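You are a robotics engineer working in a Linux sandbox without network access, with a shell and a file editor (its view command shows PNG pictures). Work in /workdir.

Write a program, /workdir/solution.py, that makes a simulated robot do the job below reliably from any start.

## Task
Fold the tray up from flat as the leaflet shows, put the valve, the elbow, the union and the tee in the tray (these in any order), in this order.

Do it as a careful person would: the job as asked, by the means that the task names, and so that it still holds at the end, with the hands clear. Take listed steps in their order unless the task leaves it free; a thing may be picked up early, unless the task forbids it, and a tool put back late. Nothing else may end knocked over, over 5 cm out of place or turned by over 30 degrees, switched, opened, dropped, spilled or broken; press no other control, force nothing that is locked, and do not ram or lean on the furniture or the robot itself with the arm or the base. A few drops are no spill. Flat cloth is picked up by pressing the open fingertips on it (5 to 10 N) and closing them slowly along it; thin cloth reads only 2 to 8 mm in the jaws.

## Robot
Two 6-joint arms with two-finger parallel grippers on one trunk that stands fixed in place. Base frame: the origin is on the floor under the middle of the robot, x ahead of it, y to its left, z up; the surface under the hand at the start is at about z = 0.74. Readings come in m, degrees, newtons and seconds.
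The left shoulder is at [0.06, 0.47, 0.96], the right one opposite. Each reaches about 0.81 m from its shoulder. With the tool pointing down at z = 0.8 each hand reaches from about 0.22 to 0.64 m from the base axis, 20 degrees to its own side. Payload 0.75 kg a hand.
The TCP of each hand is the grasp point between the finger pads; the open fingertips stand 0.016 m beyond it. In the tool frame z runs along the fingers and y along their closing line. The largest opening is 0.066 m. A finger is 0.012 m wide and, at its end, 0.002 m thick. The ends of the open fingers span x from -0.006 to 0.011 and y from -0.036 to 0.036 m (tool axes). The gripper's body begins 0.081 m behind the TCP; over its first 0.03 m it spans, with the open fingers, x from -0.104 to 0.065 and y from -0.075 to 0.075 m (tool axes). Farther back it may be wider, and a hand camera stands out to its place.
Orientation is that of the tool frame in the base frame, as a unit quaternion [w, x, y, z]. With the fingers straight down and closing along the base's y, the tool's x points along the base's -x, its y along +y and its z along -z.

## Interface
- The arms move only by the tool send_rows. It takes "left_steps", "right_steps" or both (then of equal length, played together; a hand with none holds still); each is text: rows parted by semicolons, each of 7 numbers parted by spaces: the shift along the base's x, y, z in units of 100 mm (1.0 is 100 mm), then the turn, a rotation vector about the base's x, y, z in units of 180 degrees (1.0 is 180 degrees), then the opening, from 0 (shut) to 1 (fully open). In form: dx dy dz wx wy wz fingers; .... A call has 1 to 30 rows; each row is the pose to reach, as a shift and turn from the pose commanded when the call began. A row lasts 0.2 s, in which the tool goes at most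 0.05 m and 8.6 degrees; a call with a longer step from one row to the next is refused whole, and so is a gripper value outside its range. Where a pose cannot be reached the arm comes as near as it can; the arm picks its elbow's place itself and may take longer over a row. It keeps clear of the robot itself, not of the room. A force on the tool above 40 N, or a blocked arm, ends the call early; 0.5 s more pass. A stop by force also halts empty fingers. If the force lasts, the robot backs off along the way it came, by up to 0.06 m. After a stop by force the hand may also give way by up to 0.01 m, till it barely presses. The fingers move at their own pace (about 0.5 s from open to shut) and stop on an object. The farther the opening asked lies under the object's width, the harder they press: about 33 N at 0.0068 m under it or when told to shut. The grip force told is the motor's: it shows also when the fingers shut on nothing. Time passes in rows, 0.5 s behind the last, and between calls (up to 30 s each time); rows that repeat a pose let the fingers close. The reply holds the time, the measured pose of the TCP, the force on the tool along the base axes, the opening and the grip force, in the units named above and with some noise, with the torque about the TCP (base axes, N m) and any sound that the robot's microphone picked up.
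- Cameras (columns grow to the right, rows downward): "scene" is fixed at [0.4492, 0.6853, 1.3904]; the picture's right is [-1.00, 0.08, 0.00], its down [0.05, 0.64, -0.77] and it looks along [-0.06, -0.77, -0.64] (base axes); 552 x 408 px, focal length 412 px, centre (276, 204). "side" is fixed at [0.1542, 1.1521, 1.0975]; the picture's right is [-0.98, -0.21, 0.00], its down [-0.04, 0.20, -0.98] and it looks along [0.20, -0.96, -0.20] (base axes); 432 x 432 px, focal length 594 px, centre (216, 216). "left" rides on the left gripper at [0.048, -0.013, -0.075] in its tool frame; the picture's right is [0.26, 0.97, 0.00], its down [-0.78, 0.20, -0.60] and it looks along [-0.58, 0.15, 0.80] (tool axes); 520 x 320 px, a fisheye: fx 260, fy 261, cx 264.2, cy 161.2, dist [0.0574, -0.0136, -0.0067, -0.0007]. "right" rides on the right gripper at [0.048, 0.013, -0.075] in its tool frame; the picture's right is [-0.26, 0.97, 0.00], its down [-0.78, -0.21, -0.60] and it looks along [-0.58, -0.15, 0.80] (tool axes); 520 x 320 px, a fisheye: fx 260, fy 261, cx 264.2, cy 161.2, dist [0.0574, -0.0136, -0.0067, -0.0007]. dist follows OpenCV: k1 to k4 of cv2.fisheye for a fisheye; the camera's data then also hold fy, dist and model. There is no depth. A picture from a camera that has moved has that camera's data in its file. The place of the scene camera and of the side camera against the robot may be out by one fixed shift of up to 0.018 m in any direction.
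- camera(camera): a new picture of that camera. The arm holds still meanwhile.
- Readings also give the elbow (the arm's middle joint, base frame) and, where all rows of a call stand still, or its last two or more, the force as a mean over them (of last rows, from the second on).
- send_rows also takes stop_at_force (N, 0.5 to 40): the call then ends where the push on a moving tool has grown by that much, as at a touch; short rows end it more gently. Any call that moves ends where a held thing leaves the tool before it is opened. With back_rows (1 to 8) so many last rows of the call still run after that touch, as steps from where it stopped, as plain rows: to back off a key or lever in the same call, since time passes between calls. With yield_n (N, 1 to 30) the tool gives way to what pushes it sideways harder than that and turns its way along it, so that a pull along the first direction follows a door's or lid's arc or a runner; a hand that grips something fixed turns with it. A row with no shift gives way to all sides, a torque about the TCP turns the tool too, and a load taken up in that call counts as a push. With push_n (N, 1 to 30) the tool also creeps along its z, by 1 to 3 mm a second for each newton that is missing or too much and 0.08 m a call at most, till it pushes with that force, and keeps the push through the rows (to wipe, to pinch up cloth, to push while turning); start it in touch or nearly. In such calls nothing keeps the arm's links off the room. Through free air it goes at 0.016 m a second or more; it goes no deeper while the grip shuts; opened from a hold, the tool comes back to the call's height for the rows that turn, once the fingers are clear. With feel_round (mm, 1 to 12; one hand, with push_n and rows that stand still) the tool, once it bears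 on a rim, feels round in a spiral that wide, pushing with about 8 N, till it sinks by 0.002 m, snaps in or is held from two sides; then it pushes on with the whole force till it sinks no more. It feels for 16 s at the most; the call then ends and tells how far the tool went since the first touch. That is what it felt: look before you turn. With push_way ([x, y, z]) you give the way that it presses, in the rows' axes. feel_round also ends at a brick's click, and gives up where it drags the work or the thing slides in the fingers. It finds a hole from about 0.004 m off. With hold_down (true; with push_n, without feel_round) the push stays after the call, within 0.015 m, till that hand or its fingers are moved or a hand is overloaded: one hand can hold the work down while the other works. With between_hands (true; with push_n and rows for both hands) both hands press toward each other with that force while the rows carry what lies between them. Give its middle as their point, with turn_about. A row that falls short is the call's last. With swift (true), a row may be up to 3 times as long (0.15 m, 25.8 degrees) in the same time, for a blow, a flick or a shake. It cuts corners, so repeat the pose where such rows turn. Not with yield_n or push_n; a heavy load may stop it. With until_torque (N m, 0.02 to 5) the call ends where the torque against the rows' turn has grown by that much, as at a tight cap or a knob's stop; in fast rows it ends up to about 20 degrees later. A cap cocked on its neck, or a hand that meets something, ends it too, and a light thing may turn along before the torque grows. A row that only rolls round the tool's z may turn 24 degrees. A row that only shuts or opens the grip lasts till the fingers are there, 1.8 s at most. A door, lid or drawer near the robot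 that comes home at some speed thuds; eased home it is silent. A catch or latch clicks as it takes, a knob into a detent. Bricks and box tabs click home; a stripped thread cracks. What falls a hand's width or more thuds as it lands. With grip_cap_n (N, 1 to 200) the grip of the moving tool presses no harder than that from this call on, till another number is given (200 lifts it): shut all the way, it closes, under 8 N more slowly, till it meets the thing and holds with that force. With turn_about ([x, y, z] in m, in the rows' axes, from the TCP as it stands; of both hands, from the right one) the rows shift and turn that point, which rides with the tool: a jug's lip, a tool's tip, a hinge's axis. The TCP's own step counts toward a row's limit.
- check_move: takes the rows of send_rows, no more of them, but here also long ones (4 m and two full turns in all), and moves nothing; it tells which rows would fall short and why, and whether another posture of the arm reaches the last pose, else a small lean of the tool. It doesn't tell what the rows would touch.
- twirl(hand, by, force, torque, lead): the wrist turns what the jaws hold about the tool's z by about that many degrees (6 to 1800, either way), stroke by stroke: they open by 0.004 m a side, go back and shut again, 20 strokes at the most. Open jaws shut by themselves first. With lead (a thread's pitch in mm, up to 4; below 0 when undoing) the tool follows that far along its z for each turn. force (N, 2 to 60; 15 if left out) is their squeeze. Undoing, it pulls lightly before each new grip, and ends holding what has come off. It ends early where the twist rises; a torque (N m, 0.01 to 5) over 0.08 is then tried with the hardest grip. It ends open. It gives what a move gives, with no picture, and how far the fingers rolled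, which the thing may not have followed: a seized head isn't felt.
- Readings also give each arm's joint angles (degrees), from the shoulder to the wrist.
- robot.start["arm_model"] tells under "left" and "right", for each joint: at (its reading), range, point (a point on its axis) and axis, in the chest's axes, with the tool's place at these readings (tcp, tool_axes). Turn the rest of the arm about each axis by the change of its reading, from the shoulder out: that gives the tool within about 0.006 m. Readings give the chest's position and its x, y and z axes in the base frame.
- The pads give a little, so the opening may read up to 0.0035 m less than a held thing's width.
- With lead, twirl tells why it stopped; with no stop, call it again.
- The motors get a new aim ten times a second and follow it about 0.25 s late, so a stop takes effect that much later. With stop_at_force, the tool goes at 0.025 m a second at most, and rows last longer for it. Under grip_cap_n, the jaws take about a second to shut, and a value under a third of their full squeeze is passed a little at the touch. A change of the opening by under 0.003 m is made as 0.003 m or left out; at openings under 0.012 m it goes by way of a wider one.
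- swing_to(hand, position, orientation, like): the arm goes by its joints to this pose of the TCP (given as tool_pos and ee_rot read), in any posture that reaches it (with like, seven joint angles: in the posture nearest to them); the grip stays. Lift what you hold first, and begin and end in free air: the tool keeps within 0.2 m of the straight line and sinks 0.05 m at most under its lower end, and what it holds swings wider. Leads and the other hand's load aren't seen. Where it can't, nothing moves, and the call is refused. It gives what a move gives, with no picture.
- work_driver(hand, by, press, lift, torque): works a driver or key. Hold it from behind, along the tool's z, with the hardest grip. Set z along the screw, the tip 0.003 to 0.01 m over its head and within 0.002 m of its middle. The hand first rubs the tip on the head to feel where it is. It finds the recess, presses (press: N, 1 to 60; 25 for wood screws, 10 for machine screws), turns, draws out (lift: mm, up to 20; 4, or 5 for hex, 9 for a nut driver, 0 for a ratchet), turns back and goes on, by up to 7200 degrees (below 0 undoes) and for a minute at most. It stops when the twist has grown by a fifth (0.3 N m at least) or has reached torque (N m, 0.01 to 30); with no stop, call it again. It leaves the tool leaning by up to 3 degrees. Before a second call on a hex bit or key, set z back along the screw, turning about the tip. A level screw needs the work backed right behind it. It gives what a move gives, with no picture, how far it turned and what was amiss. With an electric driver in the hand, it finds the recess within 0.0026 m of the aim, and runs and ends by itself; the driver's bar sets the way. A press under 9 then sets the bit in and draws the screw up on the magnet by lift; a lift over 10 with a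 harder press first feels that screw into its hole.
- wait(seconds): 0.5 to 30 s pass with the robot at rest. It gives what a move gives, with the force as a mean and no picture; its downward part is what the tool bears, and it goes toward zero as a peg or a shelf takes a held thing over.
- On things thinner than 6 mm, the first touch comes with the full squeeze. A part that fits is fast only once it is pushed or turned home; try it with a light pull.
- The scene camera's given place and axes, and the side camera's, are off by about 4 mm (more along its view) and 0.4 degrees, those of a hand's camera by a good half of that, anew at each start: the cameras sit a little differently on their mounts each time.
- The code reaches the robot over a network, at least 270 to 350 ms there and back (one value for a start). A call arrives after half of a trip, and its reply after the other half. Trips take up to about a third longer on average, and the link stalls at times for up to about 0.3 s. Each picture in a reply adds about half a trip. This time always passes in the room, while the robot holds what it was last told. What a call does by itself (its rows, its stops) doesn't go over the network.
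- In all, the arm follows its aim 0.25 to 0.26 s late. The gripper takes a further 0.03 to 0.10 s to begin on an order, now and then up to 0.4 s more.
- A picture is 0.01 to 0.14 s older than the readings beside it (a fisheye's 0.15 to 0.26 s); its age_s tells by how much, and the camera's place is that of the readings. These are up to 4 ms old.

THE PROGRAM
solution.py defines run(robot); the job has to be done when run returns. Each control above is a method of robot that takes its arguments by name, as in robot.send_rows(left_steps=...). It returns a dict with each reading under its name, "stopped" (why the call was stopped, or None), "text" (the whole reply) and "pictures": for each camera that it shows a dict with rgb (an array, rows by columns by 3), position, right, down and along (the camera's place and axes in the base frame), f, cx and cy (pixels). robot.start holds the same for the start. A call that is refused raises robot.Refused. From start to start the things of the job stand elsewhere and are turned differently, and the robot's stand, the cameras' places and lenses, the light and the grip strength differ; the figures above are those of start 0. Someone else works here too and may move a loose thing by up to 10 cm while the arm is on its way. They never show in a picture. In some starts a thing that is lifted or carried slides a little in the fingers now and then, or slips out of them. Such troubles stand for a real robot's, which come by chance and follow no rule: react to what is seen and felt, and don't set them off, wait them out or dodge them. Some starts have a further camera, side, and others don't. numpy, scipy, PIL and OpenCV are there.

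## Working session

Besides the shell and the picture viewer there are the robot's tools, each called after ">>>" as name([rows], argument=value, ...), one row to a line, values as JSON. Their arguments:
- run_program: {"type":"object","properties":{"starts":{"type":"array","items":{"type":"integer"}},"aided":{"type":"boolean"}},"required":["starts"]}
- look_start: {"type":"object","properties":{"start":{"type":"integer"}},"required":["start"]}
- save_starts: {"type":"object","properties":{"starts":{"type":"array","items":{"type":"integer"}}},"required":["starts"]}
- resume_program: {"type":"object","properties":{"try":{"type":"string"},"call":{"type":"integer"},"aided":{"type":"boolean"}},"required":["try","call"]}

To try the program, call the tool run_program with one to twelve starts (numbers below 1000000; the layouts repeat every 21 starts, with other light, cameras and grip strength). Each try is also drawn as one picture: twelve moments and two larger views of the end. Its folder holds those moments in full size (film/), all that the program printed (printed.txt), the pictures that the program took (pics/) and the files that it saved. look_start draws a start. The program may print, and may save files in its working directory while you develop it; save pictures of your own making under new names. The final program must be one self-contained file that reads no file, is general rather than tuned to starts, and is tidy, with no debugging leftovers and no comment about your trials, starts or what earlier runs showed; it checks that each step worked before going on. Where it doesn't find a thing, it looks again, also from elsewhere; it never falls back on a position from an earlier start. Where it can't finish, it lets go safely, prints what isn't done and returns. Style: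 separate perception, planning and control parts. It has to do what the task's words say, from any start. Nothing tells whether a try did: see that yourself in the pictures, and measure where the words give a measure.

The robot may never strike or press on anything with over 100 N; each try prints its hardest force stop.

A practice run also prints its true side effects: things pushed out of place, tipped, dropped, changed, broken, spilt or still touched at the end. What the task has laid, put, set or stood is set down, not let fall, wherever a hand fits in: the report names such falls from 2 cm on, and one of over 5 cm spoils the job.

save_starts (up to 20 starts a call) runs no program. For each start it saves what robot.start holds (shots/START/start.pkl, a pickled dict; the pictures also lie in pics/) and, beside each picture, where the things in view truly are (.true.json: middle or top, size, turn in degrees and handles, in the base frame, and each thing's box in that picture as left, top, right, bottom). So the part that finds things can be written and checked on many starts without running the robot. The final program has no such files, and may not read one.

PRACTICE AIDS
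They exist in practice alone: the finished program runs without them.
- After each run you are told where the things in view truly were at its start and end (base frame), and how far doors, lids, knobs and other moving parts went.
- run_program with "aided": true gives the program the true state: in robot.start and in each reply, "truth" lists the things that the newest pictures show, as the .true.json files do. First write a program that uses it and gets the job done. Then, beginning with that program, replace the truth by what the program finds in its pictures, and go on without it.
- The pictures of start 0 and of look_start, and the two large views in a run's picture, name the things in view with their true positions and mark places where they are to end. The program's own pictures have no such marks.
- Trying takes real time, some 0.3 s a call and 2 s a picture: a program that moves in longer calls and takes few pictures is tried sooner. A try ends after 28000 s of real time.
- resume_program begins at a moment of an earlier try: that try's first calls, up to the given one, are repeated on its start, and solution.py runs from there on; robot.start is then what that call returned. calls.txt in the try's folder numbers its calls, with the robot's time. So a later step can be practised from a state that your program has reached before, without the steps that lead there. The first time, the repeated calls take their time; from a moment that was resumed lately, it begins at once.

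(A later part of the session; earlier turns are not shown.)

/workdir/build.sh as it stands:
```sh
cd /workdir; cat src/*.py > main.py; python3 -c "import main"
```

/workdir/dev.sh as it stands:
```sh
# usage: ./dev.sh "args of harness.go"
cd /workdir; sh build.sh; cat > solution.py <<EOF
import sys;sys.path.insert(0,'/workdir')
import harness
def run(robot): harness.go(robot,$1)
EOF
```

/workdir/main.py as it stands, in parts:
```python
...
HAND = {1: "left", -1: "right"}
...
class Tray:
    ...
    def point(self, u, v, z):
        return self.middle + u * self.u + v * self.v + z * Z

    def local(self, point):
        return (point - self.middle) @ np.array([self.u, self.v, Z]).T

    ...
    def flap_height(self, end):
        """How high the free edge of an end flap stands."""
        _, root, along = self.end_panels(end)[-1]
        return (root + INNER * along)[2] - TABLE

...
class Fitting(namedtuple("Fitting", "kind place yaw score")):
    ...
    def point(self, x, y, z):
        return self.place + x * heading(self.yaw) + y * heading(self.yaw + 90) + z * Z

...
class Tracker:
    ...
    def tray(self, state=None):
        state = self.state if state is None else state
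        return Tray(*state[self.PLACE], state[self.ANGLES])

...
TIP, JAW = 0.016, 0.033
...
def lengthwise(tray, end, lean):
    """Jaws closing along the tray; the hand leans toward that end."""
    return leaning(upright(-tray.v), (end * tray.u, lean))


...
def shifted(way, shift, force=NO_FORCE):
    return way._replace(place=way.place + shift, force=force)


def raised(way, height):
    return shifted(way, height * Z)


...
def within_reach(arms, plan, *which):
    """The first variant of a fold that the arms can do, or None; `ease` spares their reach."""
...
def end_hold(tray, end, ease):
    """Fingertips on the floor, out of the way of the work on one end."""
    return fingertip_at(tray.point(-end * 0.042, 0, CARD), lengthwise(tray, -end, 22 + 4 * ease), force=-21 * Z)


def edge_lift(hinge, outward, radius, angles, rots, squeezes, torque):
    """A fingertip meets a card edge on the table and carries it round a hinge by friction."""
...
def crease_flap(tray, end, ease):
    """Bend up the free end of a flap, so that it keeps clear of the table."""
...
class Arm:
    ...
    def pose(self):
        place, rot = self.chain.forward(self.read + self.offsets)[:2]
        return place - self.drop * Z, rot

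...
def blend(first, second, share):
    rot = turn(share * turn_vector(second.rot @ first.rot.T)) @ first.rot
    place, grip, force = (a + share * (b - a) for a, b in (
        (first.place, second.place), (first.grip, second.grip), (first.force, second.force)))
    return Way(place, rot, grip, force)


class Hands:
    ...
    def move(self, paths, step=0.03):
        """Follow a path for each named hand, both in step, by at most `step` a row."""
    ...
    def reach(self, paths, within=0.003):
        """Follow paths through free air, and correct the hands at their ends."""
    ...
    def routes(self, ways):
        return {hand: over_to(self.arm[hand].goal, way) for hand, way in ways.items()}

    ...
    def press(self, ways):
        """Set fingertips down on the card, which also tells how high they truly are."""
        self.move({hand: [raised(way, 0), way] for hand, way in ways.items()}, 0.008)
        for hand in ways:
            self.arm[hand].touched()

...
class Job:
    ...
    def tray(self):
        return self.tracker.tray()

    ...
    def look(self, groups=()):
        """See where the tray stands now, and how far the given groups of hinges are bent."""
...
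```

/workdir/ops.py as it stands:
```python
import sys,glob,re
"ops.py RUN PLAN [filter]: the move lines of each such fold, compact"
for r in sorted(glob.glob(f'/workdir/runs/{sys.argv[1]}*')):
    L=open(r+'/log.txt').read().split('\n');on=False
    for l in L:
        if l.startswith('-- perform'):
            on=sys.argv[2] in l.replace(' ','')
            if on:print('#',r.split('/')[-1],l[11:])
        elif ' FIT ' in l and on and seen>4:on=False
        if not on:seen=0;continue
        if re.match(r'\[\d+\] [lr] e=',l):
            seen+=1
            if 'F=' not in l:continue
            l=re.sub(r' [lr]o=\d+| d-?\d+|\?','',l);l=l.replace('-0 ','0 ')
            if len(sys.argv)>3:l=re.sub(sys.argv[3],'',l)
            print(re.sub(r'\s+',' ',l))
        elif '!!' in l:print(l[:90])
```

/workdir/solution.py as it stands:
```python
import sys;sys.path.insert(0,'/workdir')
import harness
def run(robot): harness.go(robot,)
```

```bash
cd /workdir; grep -n "^\[2[0-4].\]" runs/060_start67/log.txt | grep -v FIT | grep " l e=" | sed 's/(4.*//' | awk 'NR%2==0' | cut -c1-100 | head -14; grep "== step 9" runs/060_start6[47]/log.txt; cat > exp.py <<'EOF'
import numpy as np,cv2,main as M
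from main import *
def row(job,P,tag,end=1):
    t=P.tray();A=job.hands.arm[HAND[end]];p,R=A.pose();est=job.tray;tip=est.local(p+R@[0,JAW*np.sign(R[:,1]@(end*est.u)),TIP])*1e3
    F=np.array([est.u,est.v,Z])@A.force
    print('>>',tag,'tip',np.round(tip,1),'F',np.round(F).astype(int),'flap',[round(t.angle[k,end],1) for k in('outer','top','inner')],'h %.1f'%((t.flap_height(end)-.0015)*1e3))
def f(job,P):
    hands=job.hands
    fold=M.within_reach(hands.arm,M.crease_flap,job.tray,1)
    hands.reach(hands.routes({fold.holder: M.raised(fold.hold, 0.015), fold.worker: fold.ready}))
    hands.press({fold.holder: fold.hold._replace(force=-12*M.Z)})
    hands.move({fold.holder: [fold.hold._replace(force=-19*M.Z)]},0.012)
    for w in fold.strokes[0].path:
        hands.move({fold.worker:[w]},0.008);row(job,P,'meet')
    a=fold.strokes[0].path[-1];p=fold.strokes[1].path
    for w in [blend(a,p[0],.5),p[0],blend(p[0],p[1],.5),p[1],blend(p[1],p[2],.5),p[2],blend(p[2],p[3],.5),p[3],p[4],p[5]]:
        hands.move({fold.worker:[w]},0.004);row(job,P,'lift')
EOF
sh dev.sh "resume='060_start64',first=9,last=3,extra=__import__('exp').f,verbose=False"
```

```text
177:[203] r e=[1 0 0]/0.4 d1 F=[-1 -2  8] l e=[ 2  1 -1]/0.4 d5 
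184:[208] r e=[0 1 0]/0.3 d1 l e=[ 3 -3 -2]/0.9 d5 
188:[212] l e=[-1  2  3]/0.5 d5 F=[ 4 -1  2] H=[ 0  2 20] 
191:[216] l e=[1 3 3]/0.9 d5 r e=[-1  2  0]/0.4 d0 
197:[220] l e=[ 2  1 -1]/0.4 d5 
199:[222] l e=[ 0 -1  0]/0.4 d5 F=[ 2 -1 25] 
202:[226] l e=[ 0  0 -3]/0.5 d5 
208:[230] l e=[-1  0 -1]/0.1 d5 r e=[0 1 1]/0.4 d0 
210:[232] l e=[0 0 0]/0.4 d5 F=[-1  1 23] 
213:[236] l e=[-1  2  0]/0.4 d5 
219:[240] r e=[-1 -1  0]/0.2 d0 l e=[ 0 -1 -3]/0.5 d5 
223:[244] l e=[-15  -6   3]/1.6 d5 F=[ 1 -2  0] H=[-2 -1 27] 
225:[248] r e=[-2 -1  0]/0.4 d0 F=[-3 -3 10] l e=[0 2 3]/0.2 d5 
runs/060_start64/log.txt:== step 9 at call 162 t=453.0
runs/060_start67/log.txt:== step 9 at call 239 t=600.2
```

>>> resume_program(try="060_start64", call=162, aided=true)

```text
start 64: the program ran to its end; ended at 479 s after 17 calls; force stops 0; side effects: van tray is still touched; van tray left inner is still touched; picture: runs/061_start64/film.png
truly, at the start (base frame, m): tray middle [0.444, -0.136, 0.741], turned -132.0 degrees; valve middle [0.58, 0.286, 0.763], turned -173.0 degrees; tray inside top [0.447, -0.139, 0.743], turned -132.0 degrees; elbow middle [0.56, -0.375, 0.752], turned 56.0 degrees; union middle [0.318, 0.223, 0.761], turned -171.0 degrees; tee middle [0.361, -0.433, 0.752], turned 59.0 degrees; tray left front ear middle [0.461, 0.032, 0.741], turned to 0.0 degrees (shut 90.0, open 0.0); tray front wall middle [0.369, -0.069, 0.741], turned to 0.0 degrees (shut 90.0, open 0.0); tray right outer wall middle [0.353, -0.239, 0.741], turned to 0.0 degrees (shut 90.0, open 0.0); tray right wall top middle [0.332, -0.263, 0.741], turned to 0.0 degrees (shut 90.0, open 0.0); tray right inner wall middle [0.311, -0.287, 0.741], turned to 0.0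 degrees (shut 90.0, open 0.0); tray right front ear middle [0.279, -0.173, 0.741], turned to 0.0 degrees (shut 90.0, open 0.0); tray right back ear middle [0.428, -0.305, 0.741], turned to 0.0 degrees (shut 90.0, open 0.0); tray left outer wall middle [0.536, -0.033, 0.741], turned to 0.0 degrees (shut 90.0, open 0.0); tray left wall top middle [0.557, -0.009, 0.741], turned to 0.0 degrees (shut 90.0, open 0.0); tray left inner wall middle [0.578, 0.015, 0.741], turned to 0.0 degrees (shut 90.0, open 0.0)
truly, at the end (base frame, m): tray middle [0.41, 0.004, 0.741], turned -77.0 degrees; valve middle [0.58, 0.286, 0.763], turned -173.0 degrees; tray inside top [0.414, 0.005, 0.743], turned -77.0 degrees; elbow middle [0.56, -0.375, 0.752], turned 56.0 degrees; union middle [0.312, 0.352, 0.761], turned -178.0 degrees; tee middle [0.361, -0.433, 0.752], turned 59.0 degrees; tray left inner wall middle [0.364, 0.199, 0.754], turned to 7.9 degrees (shut 90.0, open 0.0); tray left wall top middle [0.371, 0.169, 0.744], turned to 8.2 degrees (shut 90.0, open 0.0); tray right front ear middle [0.394, -0.113, 0.773], turned to 79.8 degrees (shut 90.0, open 0.0); tray right back ear middle [0.477, -0.095, 0.771], turned to 76.8 degrees (shut 90.0, open 0.0); tray left outer wall middle [0.378, 0.138, 0.743], turned to 2.1 degrees (shut 90.0, open 0.0); tray front wall middle [0.337, -0.013, 0.77], turned to 83.6 degrees (shut 90.0, open 0.0); tray back wall middle [0.482, 0.021, 0.771], turned to 85.9 degrees (shut 90.0, open 0.0); tray right outer wall middle [0.442, -0.13, 0.742], turned to 0.1 degrees (shut 90.0, open 0.0); tray left back ear middle [0.425, 0.122, 0.771], turned to 78.1 degrees (shut 90.0, open 0.0); tray left front ear middle [0.342, 0.102, 0.773], turned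 to 79.0 degrees (shut 90.0, open 0.0)
truly, parts that move: tray left front ear turns from 90 (shut) to 0 (open) degrees: 0 at the start, -72.8 to 133.6 on the way, 79 at the end; tray front wall turns from 90 (shut) to 0 (open) degrees: 0 at the start, 0 to 159.3 on the way, 83.6 at the end; tray right outer wall turns from 90 (shut) to 0 (open) degrees: 0 at the start, 0 to 4.1 on the way, 0.1 at the end; tray right wall top turns from 90 (shut) to 0 (open) degrees: 0 at the start, 0 to 0.1 on the way, 0.1 at the end; tray right inner wall turns from 90 (shut) to 0 (open) degrees: 0 at the start, 0 to 0 on the way, -0 at the end; tray right front ear turns from 90 (shut) to 0 (open) degrees: 0 at the start, -72.8 to 135.3 on the way, 79.8 at the end; tray right back ear turns from 90 (shut) to 0 (open) degrees: 0 at the start, -69.5 to 130.2 on the way, 76.8 at the end; tray left outer wall turns from 90 (shut) to 0 (open) degrees: 0 at the start, 0 to 3.1 on the way, 2.1 at the end
```

```bash
cd /workdir; grep ">>\|CRASH\|Error" runs/061_start64/log.txt; grep -A1 "FIT" runs/060_start64/log.txt | grep -A1 "^\[162\]" | cut -c1-60
```

```text
>> meet tip [236.4  -1.7   1.1] F [ 4 -2  8] flap [0.0, 0.0, -0.0] h -0.0
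>> meet tip [236.8  -1.5   1. ] F [ 0  0 12] flap [0.0, 0.0, -0.0] h -0.0
>> meet tip [227.3   0.8   1.4] F [17 -2 13] flap [-0.0, 0.0, -0.0] h -0.0
>> lift tip [225.8   1.1   1.6] F [13  0 -1] flap [0.2, -0.1, -0.0] h 0.3
>> lift tip [224.6   1.2   1.9] F [14  0 -2] flap [0.4, -0.0, -0.0] h 0.8
>> lift tip [224.    1.2   2.4] F [11  1 -2] flap [0.5, 0.0, 0.0] h 1.1
>> lift tip [223.5   1.1   3.5] F [10  4 -2] flap [1.0, 0.0, 0.0] h 2.1
>> lift tip [223.6   1.5   4.9] F [ 9  3 -2] flap [1.8, 0.0, 0.0] h 3.8
>> lift tip [223.4   1.2   7.4] F [ 9  3 -1] flap [2.0, 1.0, 0.8] h 6.1
>> lift tip [223.4   1.3   9. ] F [ 8  2 -1] flap [2.0, 1.8, 1.6] h 7.8
>> lift tip [223.1   1.1  11.7] F [ 9  3 -2] flap [2.0, 3.1, 2.9] h 10.5
>> lift tip [222.1   1.3  17.7] F [ 7  4 -2] flap [1.9, 6.2, 6.0] h 16.7
>> lift tip [220.9   1.   21.9] F [ 6  3 -1] flap [2.1, 8.1, 7.8] h 20.8
[162] FIT True 1.01 (407 10 13.2) W 86 84 E 80 82 80 82 L 2 
      true (409 8 13.0) W 86? 84? E 78 79 77 80 L 0 0 -0 R 0
```

```bash
cd /workdir; cat > exp.py <<'EOF'
import numpy as np,cv2,main as M
from main import *
def info(job,P,end):
    t=P.tray();A=job.hands.arm[HAND[end]];p,R=A.pose();est=job.tray;tip=est.local(p+R@[0,JAW*np.sign(R[:,1]@(end*est.u)),TIP])*1e3
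    F=np.array([end*est.u,est.v,Z])@A.force
    return '(%.0f %.1f h%.1f F%.0f,%.0f)'%(end*tip[0],tip[2],(t.flap_height(end)-.0015)*1e3,F[0],F[2])
def trial(job,P,end,kind,lean=22,sq=14,top=25):
    hands=job.hands;tray=job.tray;w=HAND[end];A=hands.arm[w];out=end*tray.u;o=[]
    angles=np.r_[0,2,5,10:top+1:5];rots=[lengthwise(tray,end,lean+0.1*a) for a in angles]
    meet,lift=edge_lift(tray.point(end*0.171,0,0),out,0.059,angles,rots,sq-angles/10,0.05)
    hands.reach({w:[raised(meet[0],0.015)]});d0=A.drop
    if kind=='A':
        hands.move({w:meet},0.008);o.append(info(job,P,end))
        hands.move({w:lift[:4]},0.004);o.append(info(job,P,end))
    else:
        hands.press({w:meet[1]._replace(force=-10*Z)});o.append('d%.0f>%.0f'%(d0*1e3,A.drop*1e3))
        hands.move({w:[lift[0]._replace(force=lift[0].force-10*Z),lift[0]._replace(force=lift[0].force-3*Z)]},0.004);o.append(info(job,P,end))
        if kind=='C':
            e=(A.pose()[0]-A.goal.place)@out;lift=[x._replace(place=x.place+e*out) for x in lift]
        hands.move({w:lift[:4]},0.003);o.append(info(job,P,end))
    hands.move({w:lift[4:]},0.004);o.append(info(job,P,end))
    ok=P.tray().flap_height(end)>0.012
    hands.move({w:[shifted(A.goal,0.0*Z),shifted(A.goal,0.025*out)]},0.012);A.drop=d0
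    print('>>',end,kind,lean,sq,'OK ' if ok else 'BAD',*o)
def bench(plan):
  def f(job,P):
    hands=job.hands
    for end,trials in plan:
        job.look();t0=P.tray();e0=job.tracker.state[:3].copy();hold=end_hold(job.tray,end,0)
        hands.reach(hands.routes({HAND[-end]:raised(hold,0.015),HAND[end]:raised(crease_flap(job.tray,end,0).ready,0.01)}))
        for a in trials:
            t=P.tray();job.tracker.state[:3]=e0+np.r_[(t.middle-t0.middle)[:2],t.yaw-t0.yaw];hold=end_hold(job.tray,end,0)
            hands.move({HAND[-end]:[raised(hold,0.004)]});hands.press({HAND[-end]:hold._replace(force=-12*Z)});hands.move({HAND[-end]:[hold]},0.012)
            trial(job,P,end,*a)
            hands.move({HAND[-end]:[raised(hold,0),raised(hold,0.01)]},0.012)
  return f
T=[(k,) for k in 'AABBCC']+[('C',30),('C',15),('C',22,10)]
f=bench([(1,T),(-1,T)])
EOF
sh dev.sh "resume='060_start64',first=9,last=3,extra=__import__('exp').f,verbose=False"
```

```text
(no output)
```

>>> resume_program(try="060_start64", call=162, aided=true)

```text
start 64: the program ran to its end; ended at 581 s after 69 calls; force stops 1, the hardest at 40 N; side effects: van tray is still touched; picture: runs/062_start64/film.png
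truly, at the start (base frame, m): tray middle [0.444, -0.136, 0.741], turned -132.0 degrees; valve middle [0.58, 0.286, 0.763], turned -173.0 degrees; tray inside top [0.447, -0.139, 0.743], turned -132.0 degrees; elbow middle [0.56, -0.375, 0.752], turned 56.0 degrees; union middle [0.318, 0.223, 0.761], turned -171.0 degrees; tee middle [0.361, -0.433, 0.752], turned 59.0 degrees; tray left front ear middle [0.461, 0.032, 0.741], turned to 0.0 degrees (shut 90.0, open 0.0); tray front wall middle [0.369, -0.069, 0.741], turned to 0.0 degrees (shut 90.0, open 0.0); tray right outer wall middle [0.353, -0.239, 0.741], turned to 0.0 degrees (shut 90.0, open 0.0); tray right wall top middle [0.332, -0.263, 0.741], turned to 0.0 degrees (shut 90.0, open 0.0); tray right inner wall middle [0.311, -0.287, 0.741], turned to 0.0 degrees (shut 90.0, open 0.0); tray right front ear middle [0.279, -0.173, 0.741], turned to 0.0 degrees (shut 90.0, open 0.0); tray right back ear middle [0.428, -0.305, 0.741], turned to 0.0 degrees (shut 90.0, open 0.0); tray left outer wall middle [0.536, -0.033, 0.741], turned to 0.0 degrees (shut 90.0, open 0.0); tray left wall top middle [0.557, -0.009, 0.741], turned to 0.0 degrees (shut 90.0, open 0.0); tray left inner wall middle [0.578, 0.015, 0.741], turned to 0.0 degrees (shut 90.0, open 0.0)
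truly, at the end (base frame, m): tray middle [0.413, -0.005, 0.741], turned -76.0 degrees; valve middle [0.58, 0.286, 0.763], turned -173.0 degrees; tray inside top [0.417, -0.004, 0.743], turned -76.0 degrees; elbow middle [0.56, -0.375, 0.752], turned 56.0 degrees; union middle [0.312, 0.352, 0.761], turned -178.0 degrees; tee middle [0.361, -0.433, 0.752], turned 59.0 degrees; tray left inner wall middle [0.363, 0.191, 0.742], turned to 0.3 degrees (shut 90.0, open 0.0); tray left wall top middle [0.371, 0.16, 0.742], turned to 0.1 degrees (shut 90.0, open 0.0); tray right back ear middle [0.481, -0.103, 0.771], turned to 76.6 degrees (shut 90.0, open 0.0); tray right front ear middle [0.398, -0.123, 0.773], turned to 79.6 degrees (shut 90.0, open 0.0); tray left outer wall middle [0.379, 0.129, 0.742], turned to 0.0 degrees (shut 90.0, open 0.0); tray back wall middle [0.484, 0.013, 0.771], turned to 85.9 degrees (shut 90.0, open 0.0); tray right outer wall middle [0.446, -0.138, 0.742], turned to 0.1 degrees (shut 90.0, open 0.0); tray front wall middle [0.34, -0.023, 0.77], turned to 83.6 degrees (shut 90.0, open 0.0); tray left front ear middle [0.344, 0.092, 0.773], turned to 78.8 degrees (shut 90.0, open 0.0); tray left back ear middle [0.426, 0.114, 0.771], turned to 77.9 degrees (shut 90.0, open 0.0)
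truly, parts that move: tray left front ear turns from 90 (shut) to 0 (open) degrees: 0 at the start, 0 to 79.1 on the way, 78.8 at the end; tray front wall turns from 90 (shut) to 0 (open) degrees: 0 at the start, 0 to 83.6 on the way, 83.6 at the end; tray right outer wall turns from 90 (shut) to 0 (open) degrees: 0 at the start, 0 to 0.1 on the way, 0.1 at the end; tray right wall top turns from 90 (shut) to 0 (open) degrees: 0 at the start, 0 to 0.1 on the way, 0.1 at the end; tray right inner wall turns from 90 (shut) to 0 (open) degrees: 0 at the start, 0 to 0 on the way, -0 at the end; tray right front ear turns from 90 (shut) to 0 (open) degrees: 0 at the start, 0 to 80 on the way, 79.6 at the end; tray right back ear turns from 90 (shut) to 0 (open) degrees: 0 at the start, 0 to 77 on the way, 76.6 at the end; tray left outer wall turns from 90 (shut) to 0 (open) degrees: 0 at the start, 0 to 4.2 on the way, 0 at the end
```

```bash
cd /workdir; grep ">>\|CRASH\|Error\|GIVE" runs/062_start64/log.txt;sh dev.sh "resume='060_start67',first=9,last=3,extra=__import__('exp').f,verbose=False"
```

```text
>> 1 A 22 14 BAD (226 1.3 h-0.0 F16,10) (224 12.8 h11.3 F8,-0) (216 25.6 h-0.0 F-1,-2)
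>> 1 A 22 14 OK  (227 1.2 h-0.0 F13,8) (226 11.8 h10.5 F8,-1) (223 25.1 h23.9 F4,-1)
>> 1 B 22 14 OK  d-0>0 (226 1.9 h0.5 F11,-1) (224 12.2 h10.8 F7,-2) (221 25.5 h24.4 F4,-1)
>> 1 B 22 14 BAD d-0>-0 (227 1.4 h0.4 F13,-1) (224 13.1 h12.0 F7,-2) (217 27.2 h-0.0 F-0,-2)
>> 1 C 22 14 OK  d-0>-0 (226 2.0 h0.5 F15,-1) (225 10.2 h8.6 F10,-1) (221 25.0 h23.9 F6,0)
>> 1 C 22 14 OK  d-0>-0 (226 2.0 h0.4 F13,-2) (225 10.2 h9.1 F10,-1) (221 24.3 h23.0 F7,1)
GIVEUP a move ended early (stopped in row 8 (left hand): the force on the tool passed its limit at 40 N (the readings are from after the stop); the commanded pose is now the measured one)
```

>>> resume_program(try="060_start67", call=239, aided=true)

```text
start 67: the program ran to its end; ended at 974 s after 189 calls; force stops 0; side effects: none; picture: runs/063_start67/film.png
truly, at the start (base frame, m): tray middle [0.412, 0.15, 0.741], turned -104.0 degrees; valve middle [0.475, 0.457, 0.763], turned -64.0 degrees; tray inside top [0.416, 0.149, 0.743], turned -104.0 degrees; elbow middle [0.362, -0.356, 0.752], turned 163.0 degrees; union middle [0.289, 0.365, 0.761], turned -18.0 degrees; tee middle [0.469, -0.212, 0.752], turned 156.0 degrees; tray right inner wall middle [0.362, -0.045, 0.741], turned to 0.0 degrees (shut 90.0, open 0.0); tray right wall top middle [0.37, -0.015, 0.741], turned to 0.0 degrees (shut 90.0, open 0.0); tray right outer wall middle [0.378, 0.017, 0.741], turned to 0.0 degrees (shut 90.0, open 0.0); tray right front ear middle [0.282, 0.042, 0.741], turned to 0.0 degrees (shut 90.0, open 0.0); tray front wall middle [0.315, 0.175, 0.741], turned to 0.0 degrees (shut 90.0, open 0.0); tray right back ear middle [0.474, -0.007, 0.741], turned to 0.0 degrees (shut 90.0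, open 0.0); tray left front ear middle [0.35, 0.308, 0.741], turned to 0.0 degrees (shut 90.0, open 0.0); tray left outer wall middle [0.447, 0.283, 0.741], turned to 0.0 degrees (shut 90.0, open 0.0); tray left wall top middle [0.455, 0.315, 0.741], turned to 0.0 degrees (shut 90.0, open 0.0); tray left inner wall middle [0.463, 0.345, 0.741], turned to 0.0 degrees (shut 90.0, open 0.0)
truly, at the end (base frame, m): tray middle [0.425, 0.007, 0.741], turned -74.0 degrees; valve middle [0.475, 0.457, 0.763], turned -64.0 degrees; tray inside top [0.429, 0.008, 0.743], turned -74.0 degrees; elbow middle [0.362, -0.356, 0.752], turned 163.0 degrees; union middle [0.306, 0.446, 0.761], turned -45.0 degrees; tee middle [0.475, -0.373, 0.752], turned 156.0 degrees; tray right inner wall middle [0.482, -0.186, 0.742], turned to 0.7 degrees (shut 90.0, open 0.0); tray left front ear middle [0.35, 0.102, 0.774], turned to 76.6 degrees (shut 90.0, open 0.0); tray right wall top middle [0.473, -0.156, 0.742], turned to 0.6 degrees (shut 90.0, open 0.0); tray left back ear middle [0.433, 0.13, 0.771], turned to 69.9 degrees (shut 90.0, open 0.0); tray left outer wall middle [0.386, 0.139, 0.742], turned to 0.3 degrees (shut 90.0, open 0.0); tray front wall middle [0.352, -0.014, 0.77], turned to 81.7 degrees (shut 90.0, open 0.0); tray back wall middle [0.495, 0.028, 0.771], turned to 86.7 degrees (shut 90.0, open 0.0); tray right outer wall middle [0.463, -0.125, 0.742], turned to 0.0 degrees (shut 90.0, open 0.0); tray left wall top middle [0.377, 0.17, 0.742], turned to -0.3 degrees (shut 90.0, open 0.0); tray right front ear middle [0.414, -0.113, 0.774], turned to 77.5 degrees (shut 90.0, open 0.0)
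truly, parts that move: tray right inner wall turns from 90 (shut) to 0 (open) degrees: 0 at the start, -0.2 to 11.7 on the way, 0.7 at the end; tray right wall top turns from 90 (shut) to 0 (open) degrees: 0 at the start, -0.3 to 11.7 on the way, 0.6 at the end; tray right outer wall turns from 90 (shut) to 0 (open) degrees: 0 at the start, 0 to 9.7 on the way, 0 at the end; tray right front ear turns from 90 (shut) to 0 (open) degrees: 0 at the start, -75 to 131.9 on the way, 77.5 at the end; tray front wall turns from 90 (shut) to 0 (open) degrees: 0 at the start, 0 to 160 on the way, 81.7 at the end; tray right back ear turns from 90 (shut) to 0 (open) degrees: 0 at the start, -72.9 to 142 on the way, 83.6 at the end; tray left front ear turns from 90 (shut) to 0 (open) degrees: 0 at the start, -75 to 130.8 on the way, 76.6 at the end; tray left outer wall turns from 90 (shut) to 0 (open) degrees: 0 at the start, 0 to 4.1 on the way, 0.3 at the end
```

```bash
cd /workdir; grep ">>\|CRASH\|Error\|GIVE" runs/063_start67/log.txt
```

```text
>> 1 A 22 14 BAD (214 4.4 h0.7 F1,1) (210 19.6 h0.7 F-2,-2) (211 31.1 h0.7 F-2,-2)
>> 1 A 22 14 BAD (214 4.0 h0.7 F1,2) (211 19.4 h0.7 F-3,-2) (210 31.6 h0.7 F-2,-2)
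>> 1 B 22 14 BAD d5>3 (219 2.8 h0.7 F10,-2) (217 16.2 h12.7 F3,-2) (214 29.5 h1.4 F-2,-2)
>> 1 B 22 14 BAD d5>3 (219 2.9 h2.1 F8,-2) (217 16.2 h15.2 F2,-2) (213 30.9 h1.2 F-1,-2)
>> 1 C 22 14 OK  d5>4 (218 3.1 h2.8 F9,-2) (215 9.8 h9.8 F10,-1) (211 24.3 h24.3 F7,-1)
>> 1 C 22 14 BAD d5>4 (219 2.6 h1.7 F7,-2) (215 10.5 h9.4 F10,-0) (205 28.0 h0.1 F1,-2)
>> 1 C 30 14 BAD d5>4 (211 9.8 h0.1 F0,-2) (194 19.3 h0.1 F-2,-2) (194 30.6 h0.1 F-1,-1)
>> 1 C 15 14 OK  d5>4 (221 1.7 h1.0 F9,-2) (219 9.0 h8.2 F11,-1) (215 25.0 h24.3 F7,0)
>> 1 C 22 10 BAD d5>3 (215 6.6 h0.3 F0,-1) (200 17.8 h0.3 F-2,-2) (200 28.6 h0.3 F-1,-2)
>> -1 A 22 14 OK  (230 1.6 h0.5 F15,15) (229 10.1 h8.6 F12,-1) (225 23.5 h21.7 F9,0)
>> -1 A 22 14 OK  (230 1.6 h0.4 F15,11) (229 10.2 h8.8 F13,-2) (225 24.0 h22.1 F9,1)
>> -1 B 22 14 OK  d0>0 (228 1.8 h0.4 F13,1) (226 7.5 h6.3 F11,-0) (224 21.6 h20.3 F10,-0)
>> -1 B 22 14 OK  d0>0 (229 2.2 h0.7 F13,0) (228 7.4 h5.8 F11,-2) (225 19.6 h18.2 F9,-0)
>> -1 C 22 14 OK  d0>1 (227 1.8 h0.6 F13,-0) (226 9.6 h8.6 F12,-1) (221 24.9 h23.9 F9,1)
>> -1 C 22 14 OK  d0>1 (230 1.7 h0.5 F14,-1) (229 8.7 h7.7 F12,-0) (224 23.6 h22.7 F10,1)
>> -1 C 30 14 BAD d0>1 (230 1.9 h0.5 F14,-0) (229 10.5 h9.3 F12,-0) (213 25.1 h0.7 F0,-1)
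>> -1 C 15 14 OK  d0>0 (230 1.5 h0.7 F14,-1) (229 8.4 h7.5 F12,-1) (226 20.5 h20.2 F10,1)
>> -1 C 22 10 OK  d0>0 (229 2.1 h1.1 F10,-0) (228 9.0 h9.6 F8,-1) (217 21.1 h33.7 F3,-1)
```

```bash
cd /workdir; python3 ops.py 0[56][0456] 'crease_wall(1' ' E .*' | awk '/^#/{printf "\n%s ", $2; n=0; next} {n++; if(n==3||n==4){sub(/^\[[0-9]+\] /,"");sub(/ H=\[[^]]*\]/,"");sub(/\([^)]*\) /,""); printf "| %s ", $0}}' | cut -c1-130; for s in 66 71 73; do python3 sum.py 060_start$s | grep -v "FIND\|crease_wall\|table edge\|fold_ear\|raise_wall" | sed 's/ R 0 0 -\?0//; s/ L 0 0 -\?0//' | cut -c1-130 | tail -n +4 | grep -v "^\[...\]    (" | head -24; done
```

```text
055_start44 | r e=[-1 3 -1]/0.3 F=[ -2 -12 11] W 0 0 | r e=[-1 0 -3]/1.0 F=[ -4 -12 7] W 47 6 
056_start42 | r e=[-2 4 -1]/0.4 F=[ -2 -11 8] W 0 0 | r e=[-3 0 -4]/0.8 F=[ -3 -11 4] W 47 6 
056_start46 | r e=[ 1 -3 -1]/1.1 F=[ -6 -16 15] W 0 0 | r e=[ 0 -2 -3]/1.2 F=[ -4 -12 8] W 47 7 
056_start50 | r e=[-4 1 0]/0.9 F=[ -4 -15 10] W 0 0 | r e=[-5 1 0]/0.8 F=[ -6 -13 8] W 48 6 
056_start53 | r e=[-12 7 -7]/1.5 F=[-3 -9 2] W 0 0 | r e=[-13 8 -11]/1.4 F=[-3 -9 0] W 49 5 
056_start62 | r e=[ 0 -4 0]/0.8 F=[ -7 -19 14] W 0 0 | r e=[-1 0 0]/0.4 F=[ -4 -12 7] W 48 7 
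060_start64 | r e=[-6 6 -1]/1.0 F=[ 0 -8 6] W 0 20 | r e=[-15 11 -6]/2.5 F=[-4 -6 -2] W 44 33 
060_start66 | r e=[-5 5 -1]/0.7 F=[ -2 -10 6] W 0 0 | r e=[-6 2 -3]/0.9 F=[ -3 -10 5] W 47 6 
060_start67 | r e=[-2 -3 -1]/1.1 F=[ -5 -15 11] W 0 0 | r e=[-2 -3 -2]/0.5 F=[ -4 -12 6] W 47 7 
060_start69 | r e=[-2 -2 0]/0.7 F=[ -6 -17 13] W 0 0 | r e=[-3 0 -1]/0.7 F=[ -6 -15 9] W 47 8 
060_start71 | r e=[-3 0 0]/0.5 F=[ -3 -14 11] W 0 0 | r e=[-4 0 -1]/0.8 F=[ -5 -13 9] W 47 7 
060_start73 | r e=[-1 -1 -1]/0.7 F=[ 1 -11 5] W 0 0 | r e=[-2 -1 -1]/1.1 F=[ -3 -13 6] W 48 7 
[209] crease_flap(1,)   (450 -8 16.0) W 88 83 E 80 76 77 83 
[221] crease_flap(1,)   (450 -10 16.0) W 88 83 E 79 76 77 83 L 0 11 12 
[233] raise_flap(1,)   (450 -7 16.0) W 84 81 E 82 80 76 83 L 50 13 6 R 1 0 -0 
   !! 247 heard: click, click
[253] roll_flap(1,)   (451 -5 17.0) W 88 88 E 90 90 76 83 L 90 80 99 R 1 0 -0 
[265] crease_flap(-1,)   (450 -5 16.0) W 88 88 E 90 90 77 83 L 90 80 99 R 7 -1 -0 
[279] raise_flap(-1,)   (450 -4 16.0) W 88 88 E 90 90 85 86 L 90 80 99 R 49 4 7 
[301] roll_flap(-1,)   (450 -6 16.0) W 88 88 E 90 90 90 90 L 90 80 99 R 90 79 100 
   !! 305 heard: click, click
[310] press_flap(-1,)   (450 -6 16.0) W 89 88 E 90 90 90 90 L 90 80 99 R 90 88 92 
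UNDONE 0

   !! 144 stopped in row 4 (right hand): the force on the tool passed its limit at 40 N 
Setback: a move ended early (stopped in row 4 (right hand): the force on the tool passed its limit at 40 N 
[214] crease_flap(1,)   (438 2 17.0) W 88 83 E 78 81 79 78 
[226] crease_flap(1,)   (439 1 17.0) W 88 83 E 78 81 79 78 L 0 18 4 
[238] raise_flap(1,)   (441 3 17.0) W 84 83 E 82 81 79 78 L 50 20 2 
   !! 245 stopped in row 9 (left hand): the held thing left the tool
   !! 257 heard: click, click
[262] roll_flap(1,)   (442 4 17.0) W 88 88 E 90 90 79 78 L 90 80 99 
[274] crease_flap(-1,)   (442 4 17.0) W 88 88 E 90 90 79 78 L 90 80 99 R 0 14 2 
[286] raise_flap(-1,)   (443 4 17.0) W 88 88 E 90 90 85 85 L 90 80 99 R 49 17 3 
   !! 301 heard: click, click
[306] roll_flap(-1,)   (443 2 17.0) W 88 88 E 90 90 90 90 L 90 80 99 R 90 80 99 
Setback: the right hand cannot reach [ 0.49 -0.31  0.89].
Setback: the right hand cannot reach [ 0.49 -0.31  0.89].
Setback: the right hand cannot reach [ 0.49 -0.31  0.89].
Setback: the right hand cannot reach [ 0.49 -0.31  0.89].
Setback: the right hand cannot reach [ 0.49 -0.31  0.89].
Passing over: the tee could not be put into the tray.
Setback: the right hand cannot reach [ 0.49 -0.31  0.89].
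Setback: the right hand cannot reach [ 0.49 -0.31  0.89].
Setback: the right hand cannot reach [ 0.49 -0.31  0.89].
Setback: the right hand cannot reach [ 0.49 -0.31  0.89].
Setback: the right hand cannot reach [ 0.49 -0.31  0.89].
Passing over: the tee could not be put into the tray.
[91]    (413 -5 14.0) W 0 0 E 0 0 0 0 
[238] crease_flap(1,)   (436 -3 15.0) W 90 83 E 75 77 81 78 L 0 20 -1 
[250] raise_flap(1,)   (435 -1 16.0) W 82 82 E 80 80 80 78 L 48 21 1 R 1 0 -0 
   !! 258 stopped in row 9 (left hand): the held thing left the tool
[275] roll_flap(1,)   (433 0 16.0) W 86 86 E 90 90 80 78 L 90 80 100 
   !! 280 heard: click, click
[285] press_flap(1,)   (433 0 16.0) W 88 88 E 90 90 80 78 L 90 89 90 
[298] crease_flap(-1,)   (434 2 16.0) W 88 88 E 90 90 81 78 L 90 89 90 R 7 -1 -0 
[310] raise_flap(-1,)   (434 -1 16.0) W 88 88 E 90 90 85 85 L 90 89 90 R 49 4 7 
   !! 317 stopped in row 9 (right hand): the held thing left the tool
   !! 322 stopped in row 2 (left hand): the force on the tool passed its limit at 41 N 
Setback: a move ended early (stopped in row 2 (left hand): the force on the tool passed its limit at 41 N 
[331] roll_flap(-1,)   (435 -2 16.0) W 88 88 E 90 90 86 86 L 90 89 90 R 51 54 41 
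[353] roll_flap(-1,)   (435 -3 16.0) W 88 88 E 90 90 90 90 L 90 89 90 R 90 77 102 
   !! 361 heard: click, click
[367] pinch_flap(-1,)   (433 -3 15.0) W 88 88 E 90 90 90 90 L 90 89 90 R 90 80 99 EST y=4
UNDONE 0
```

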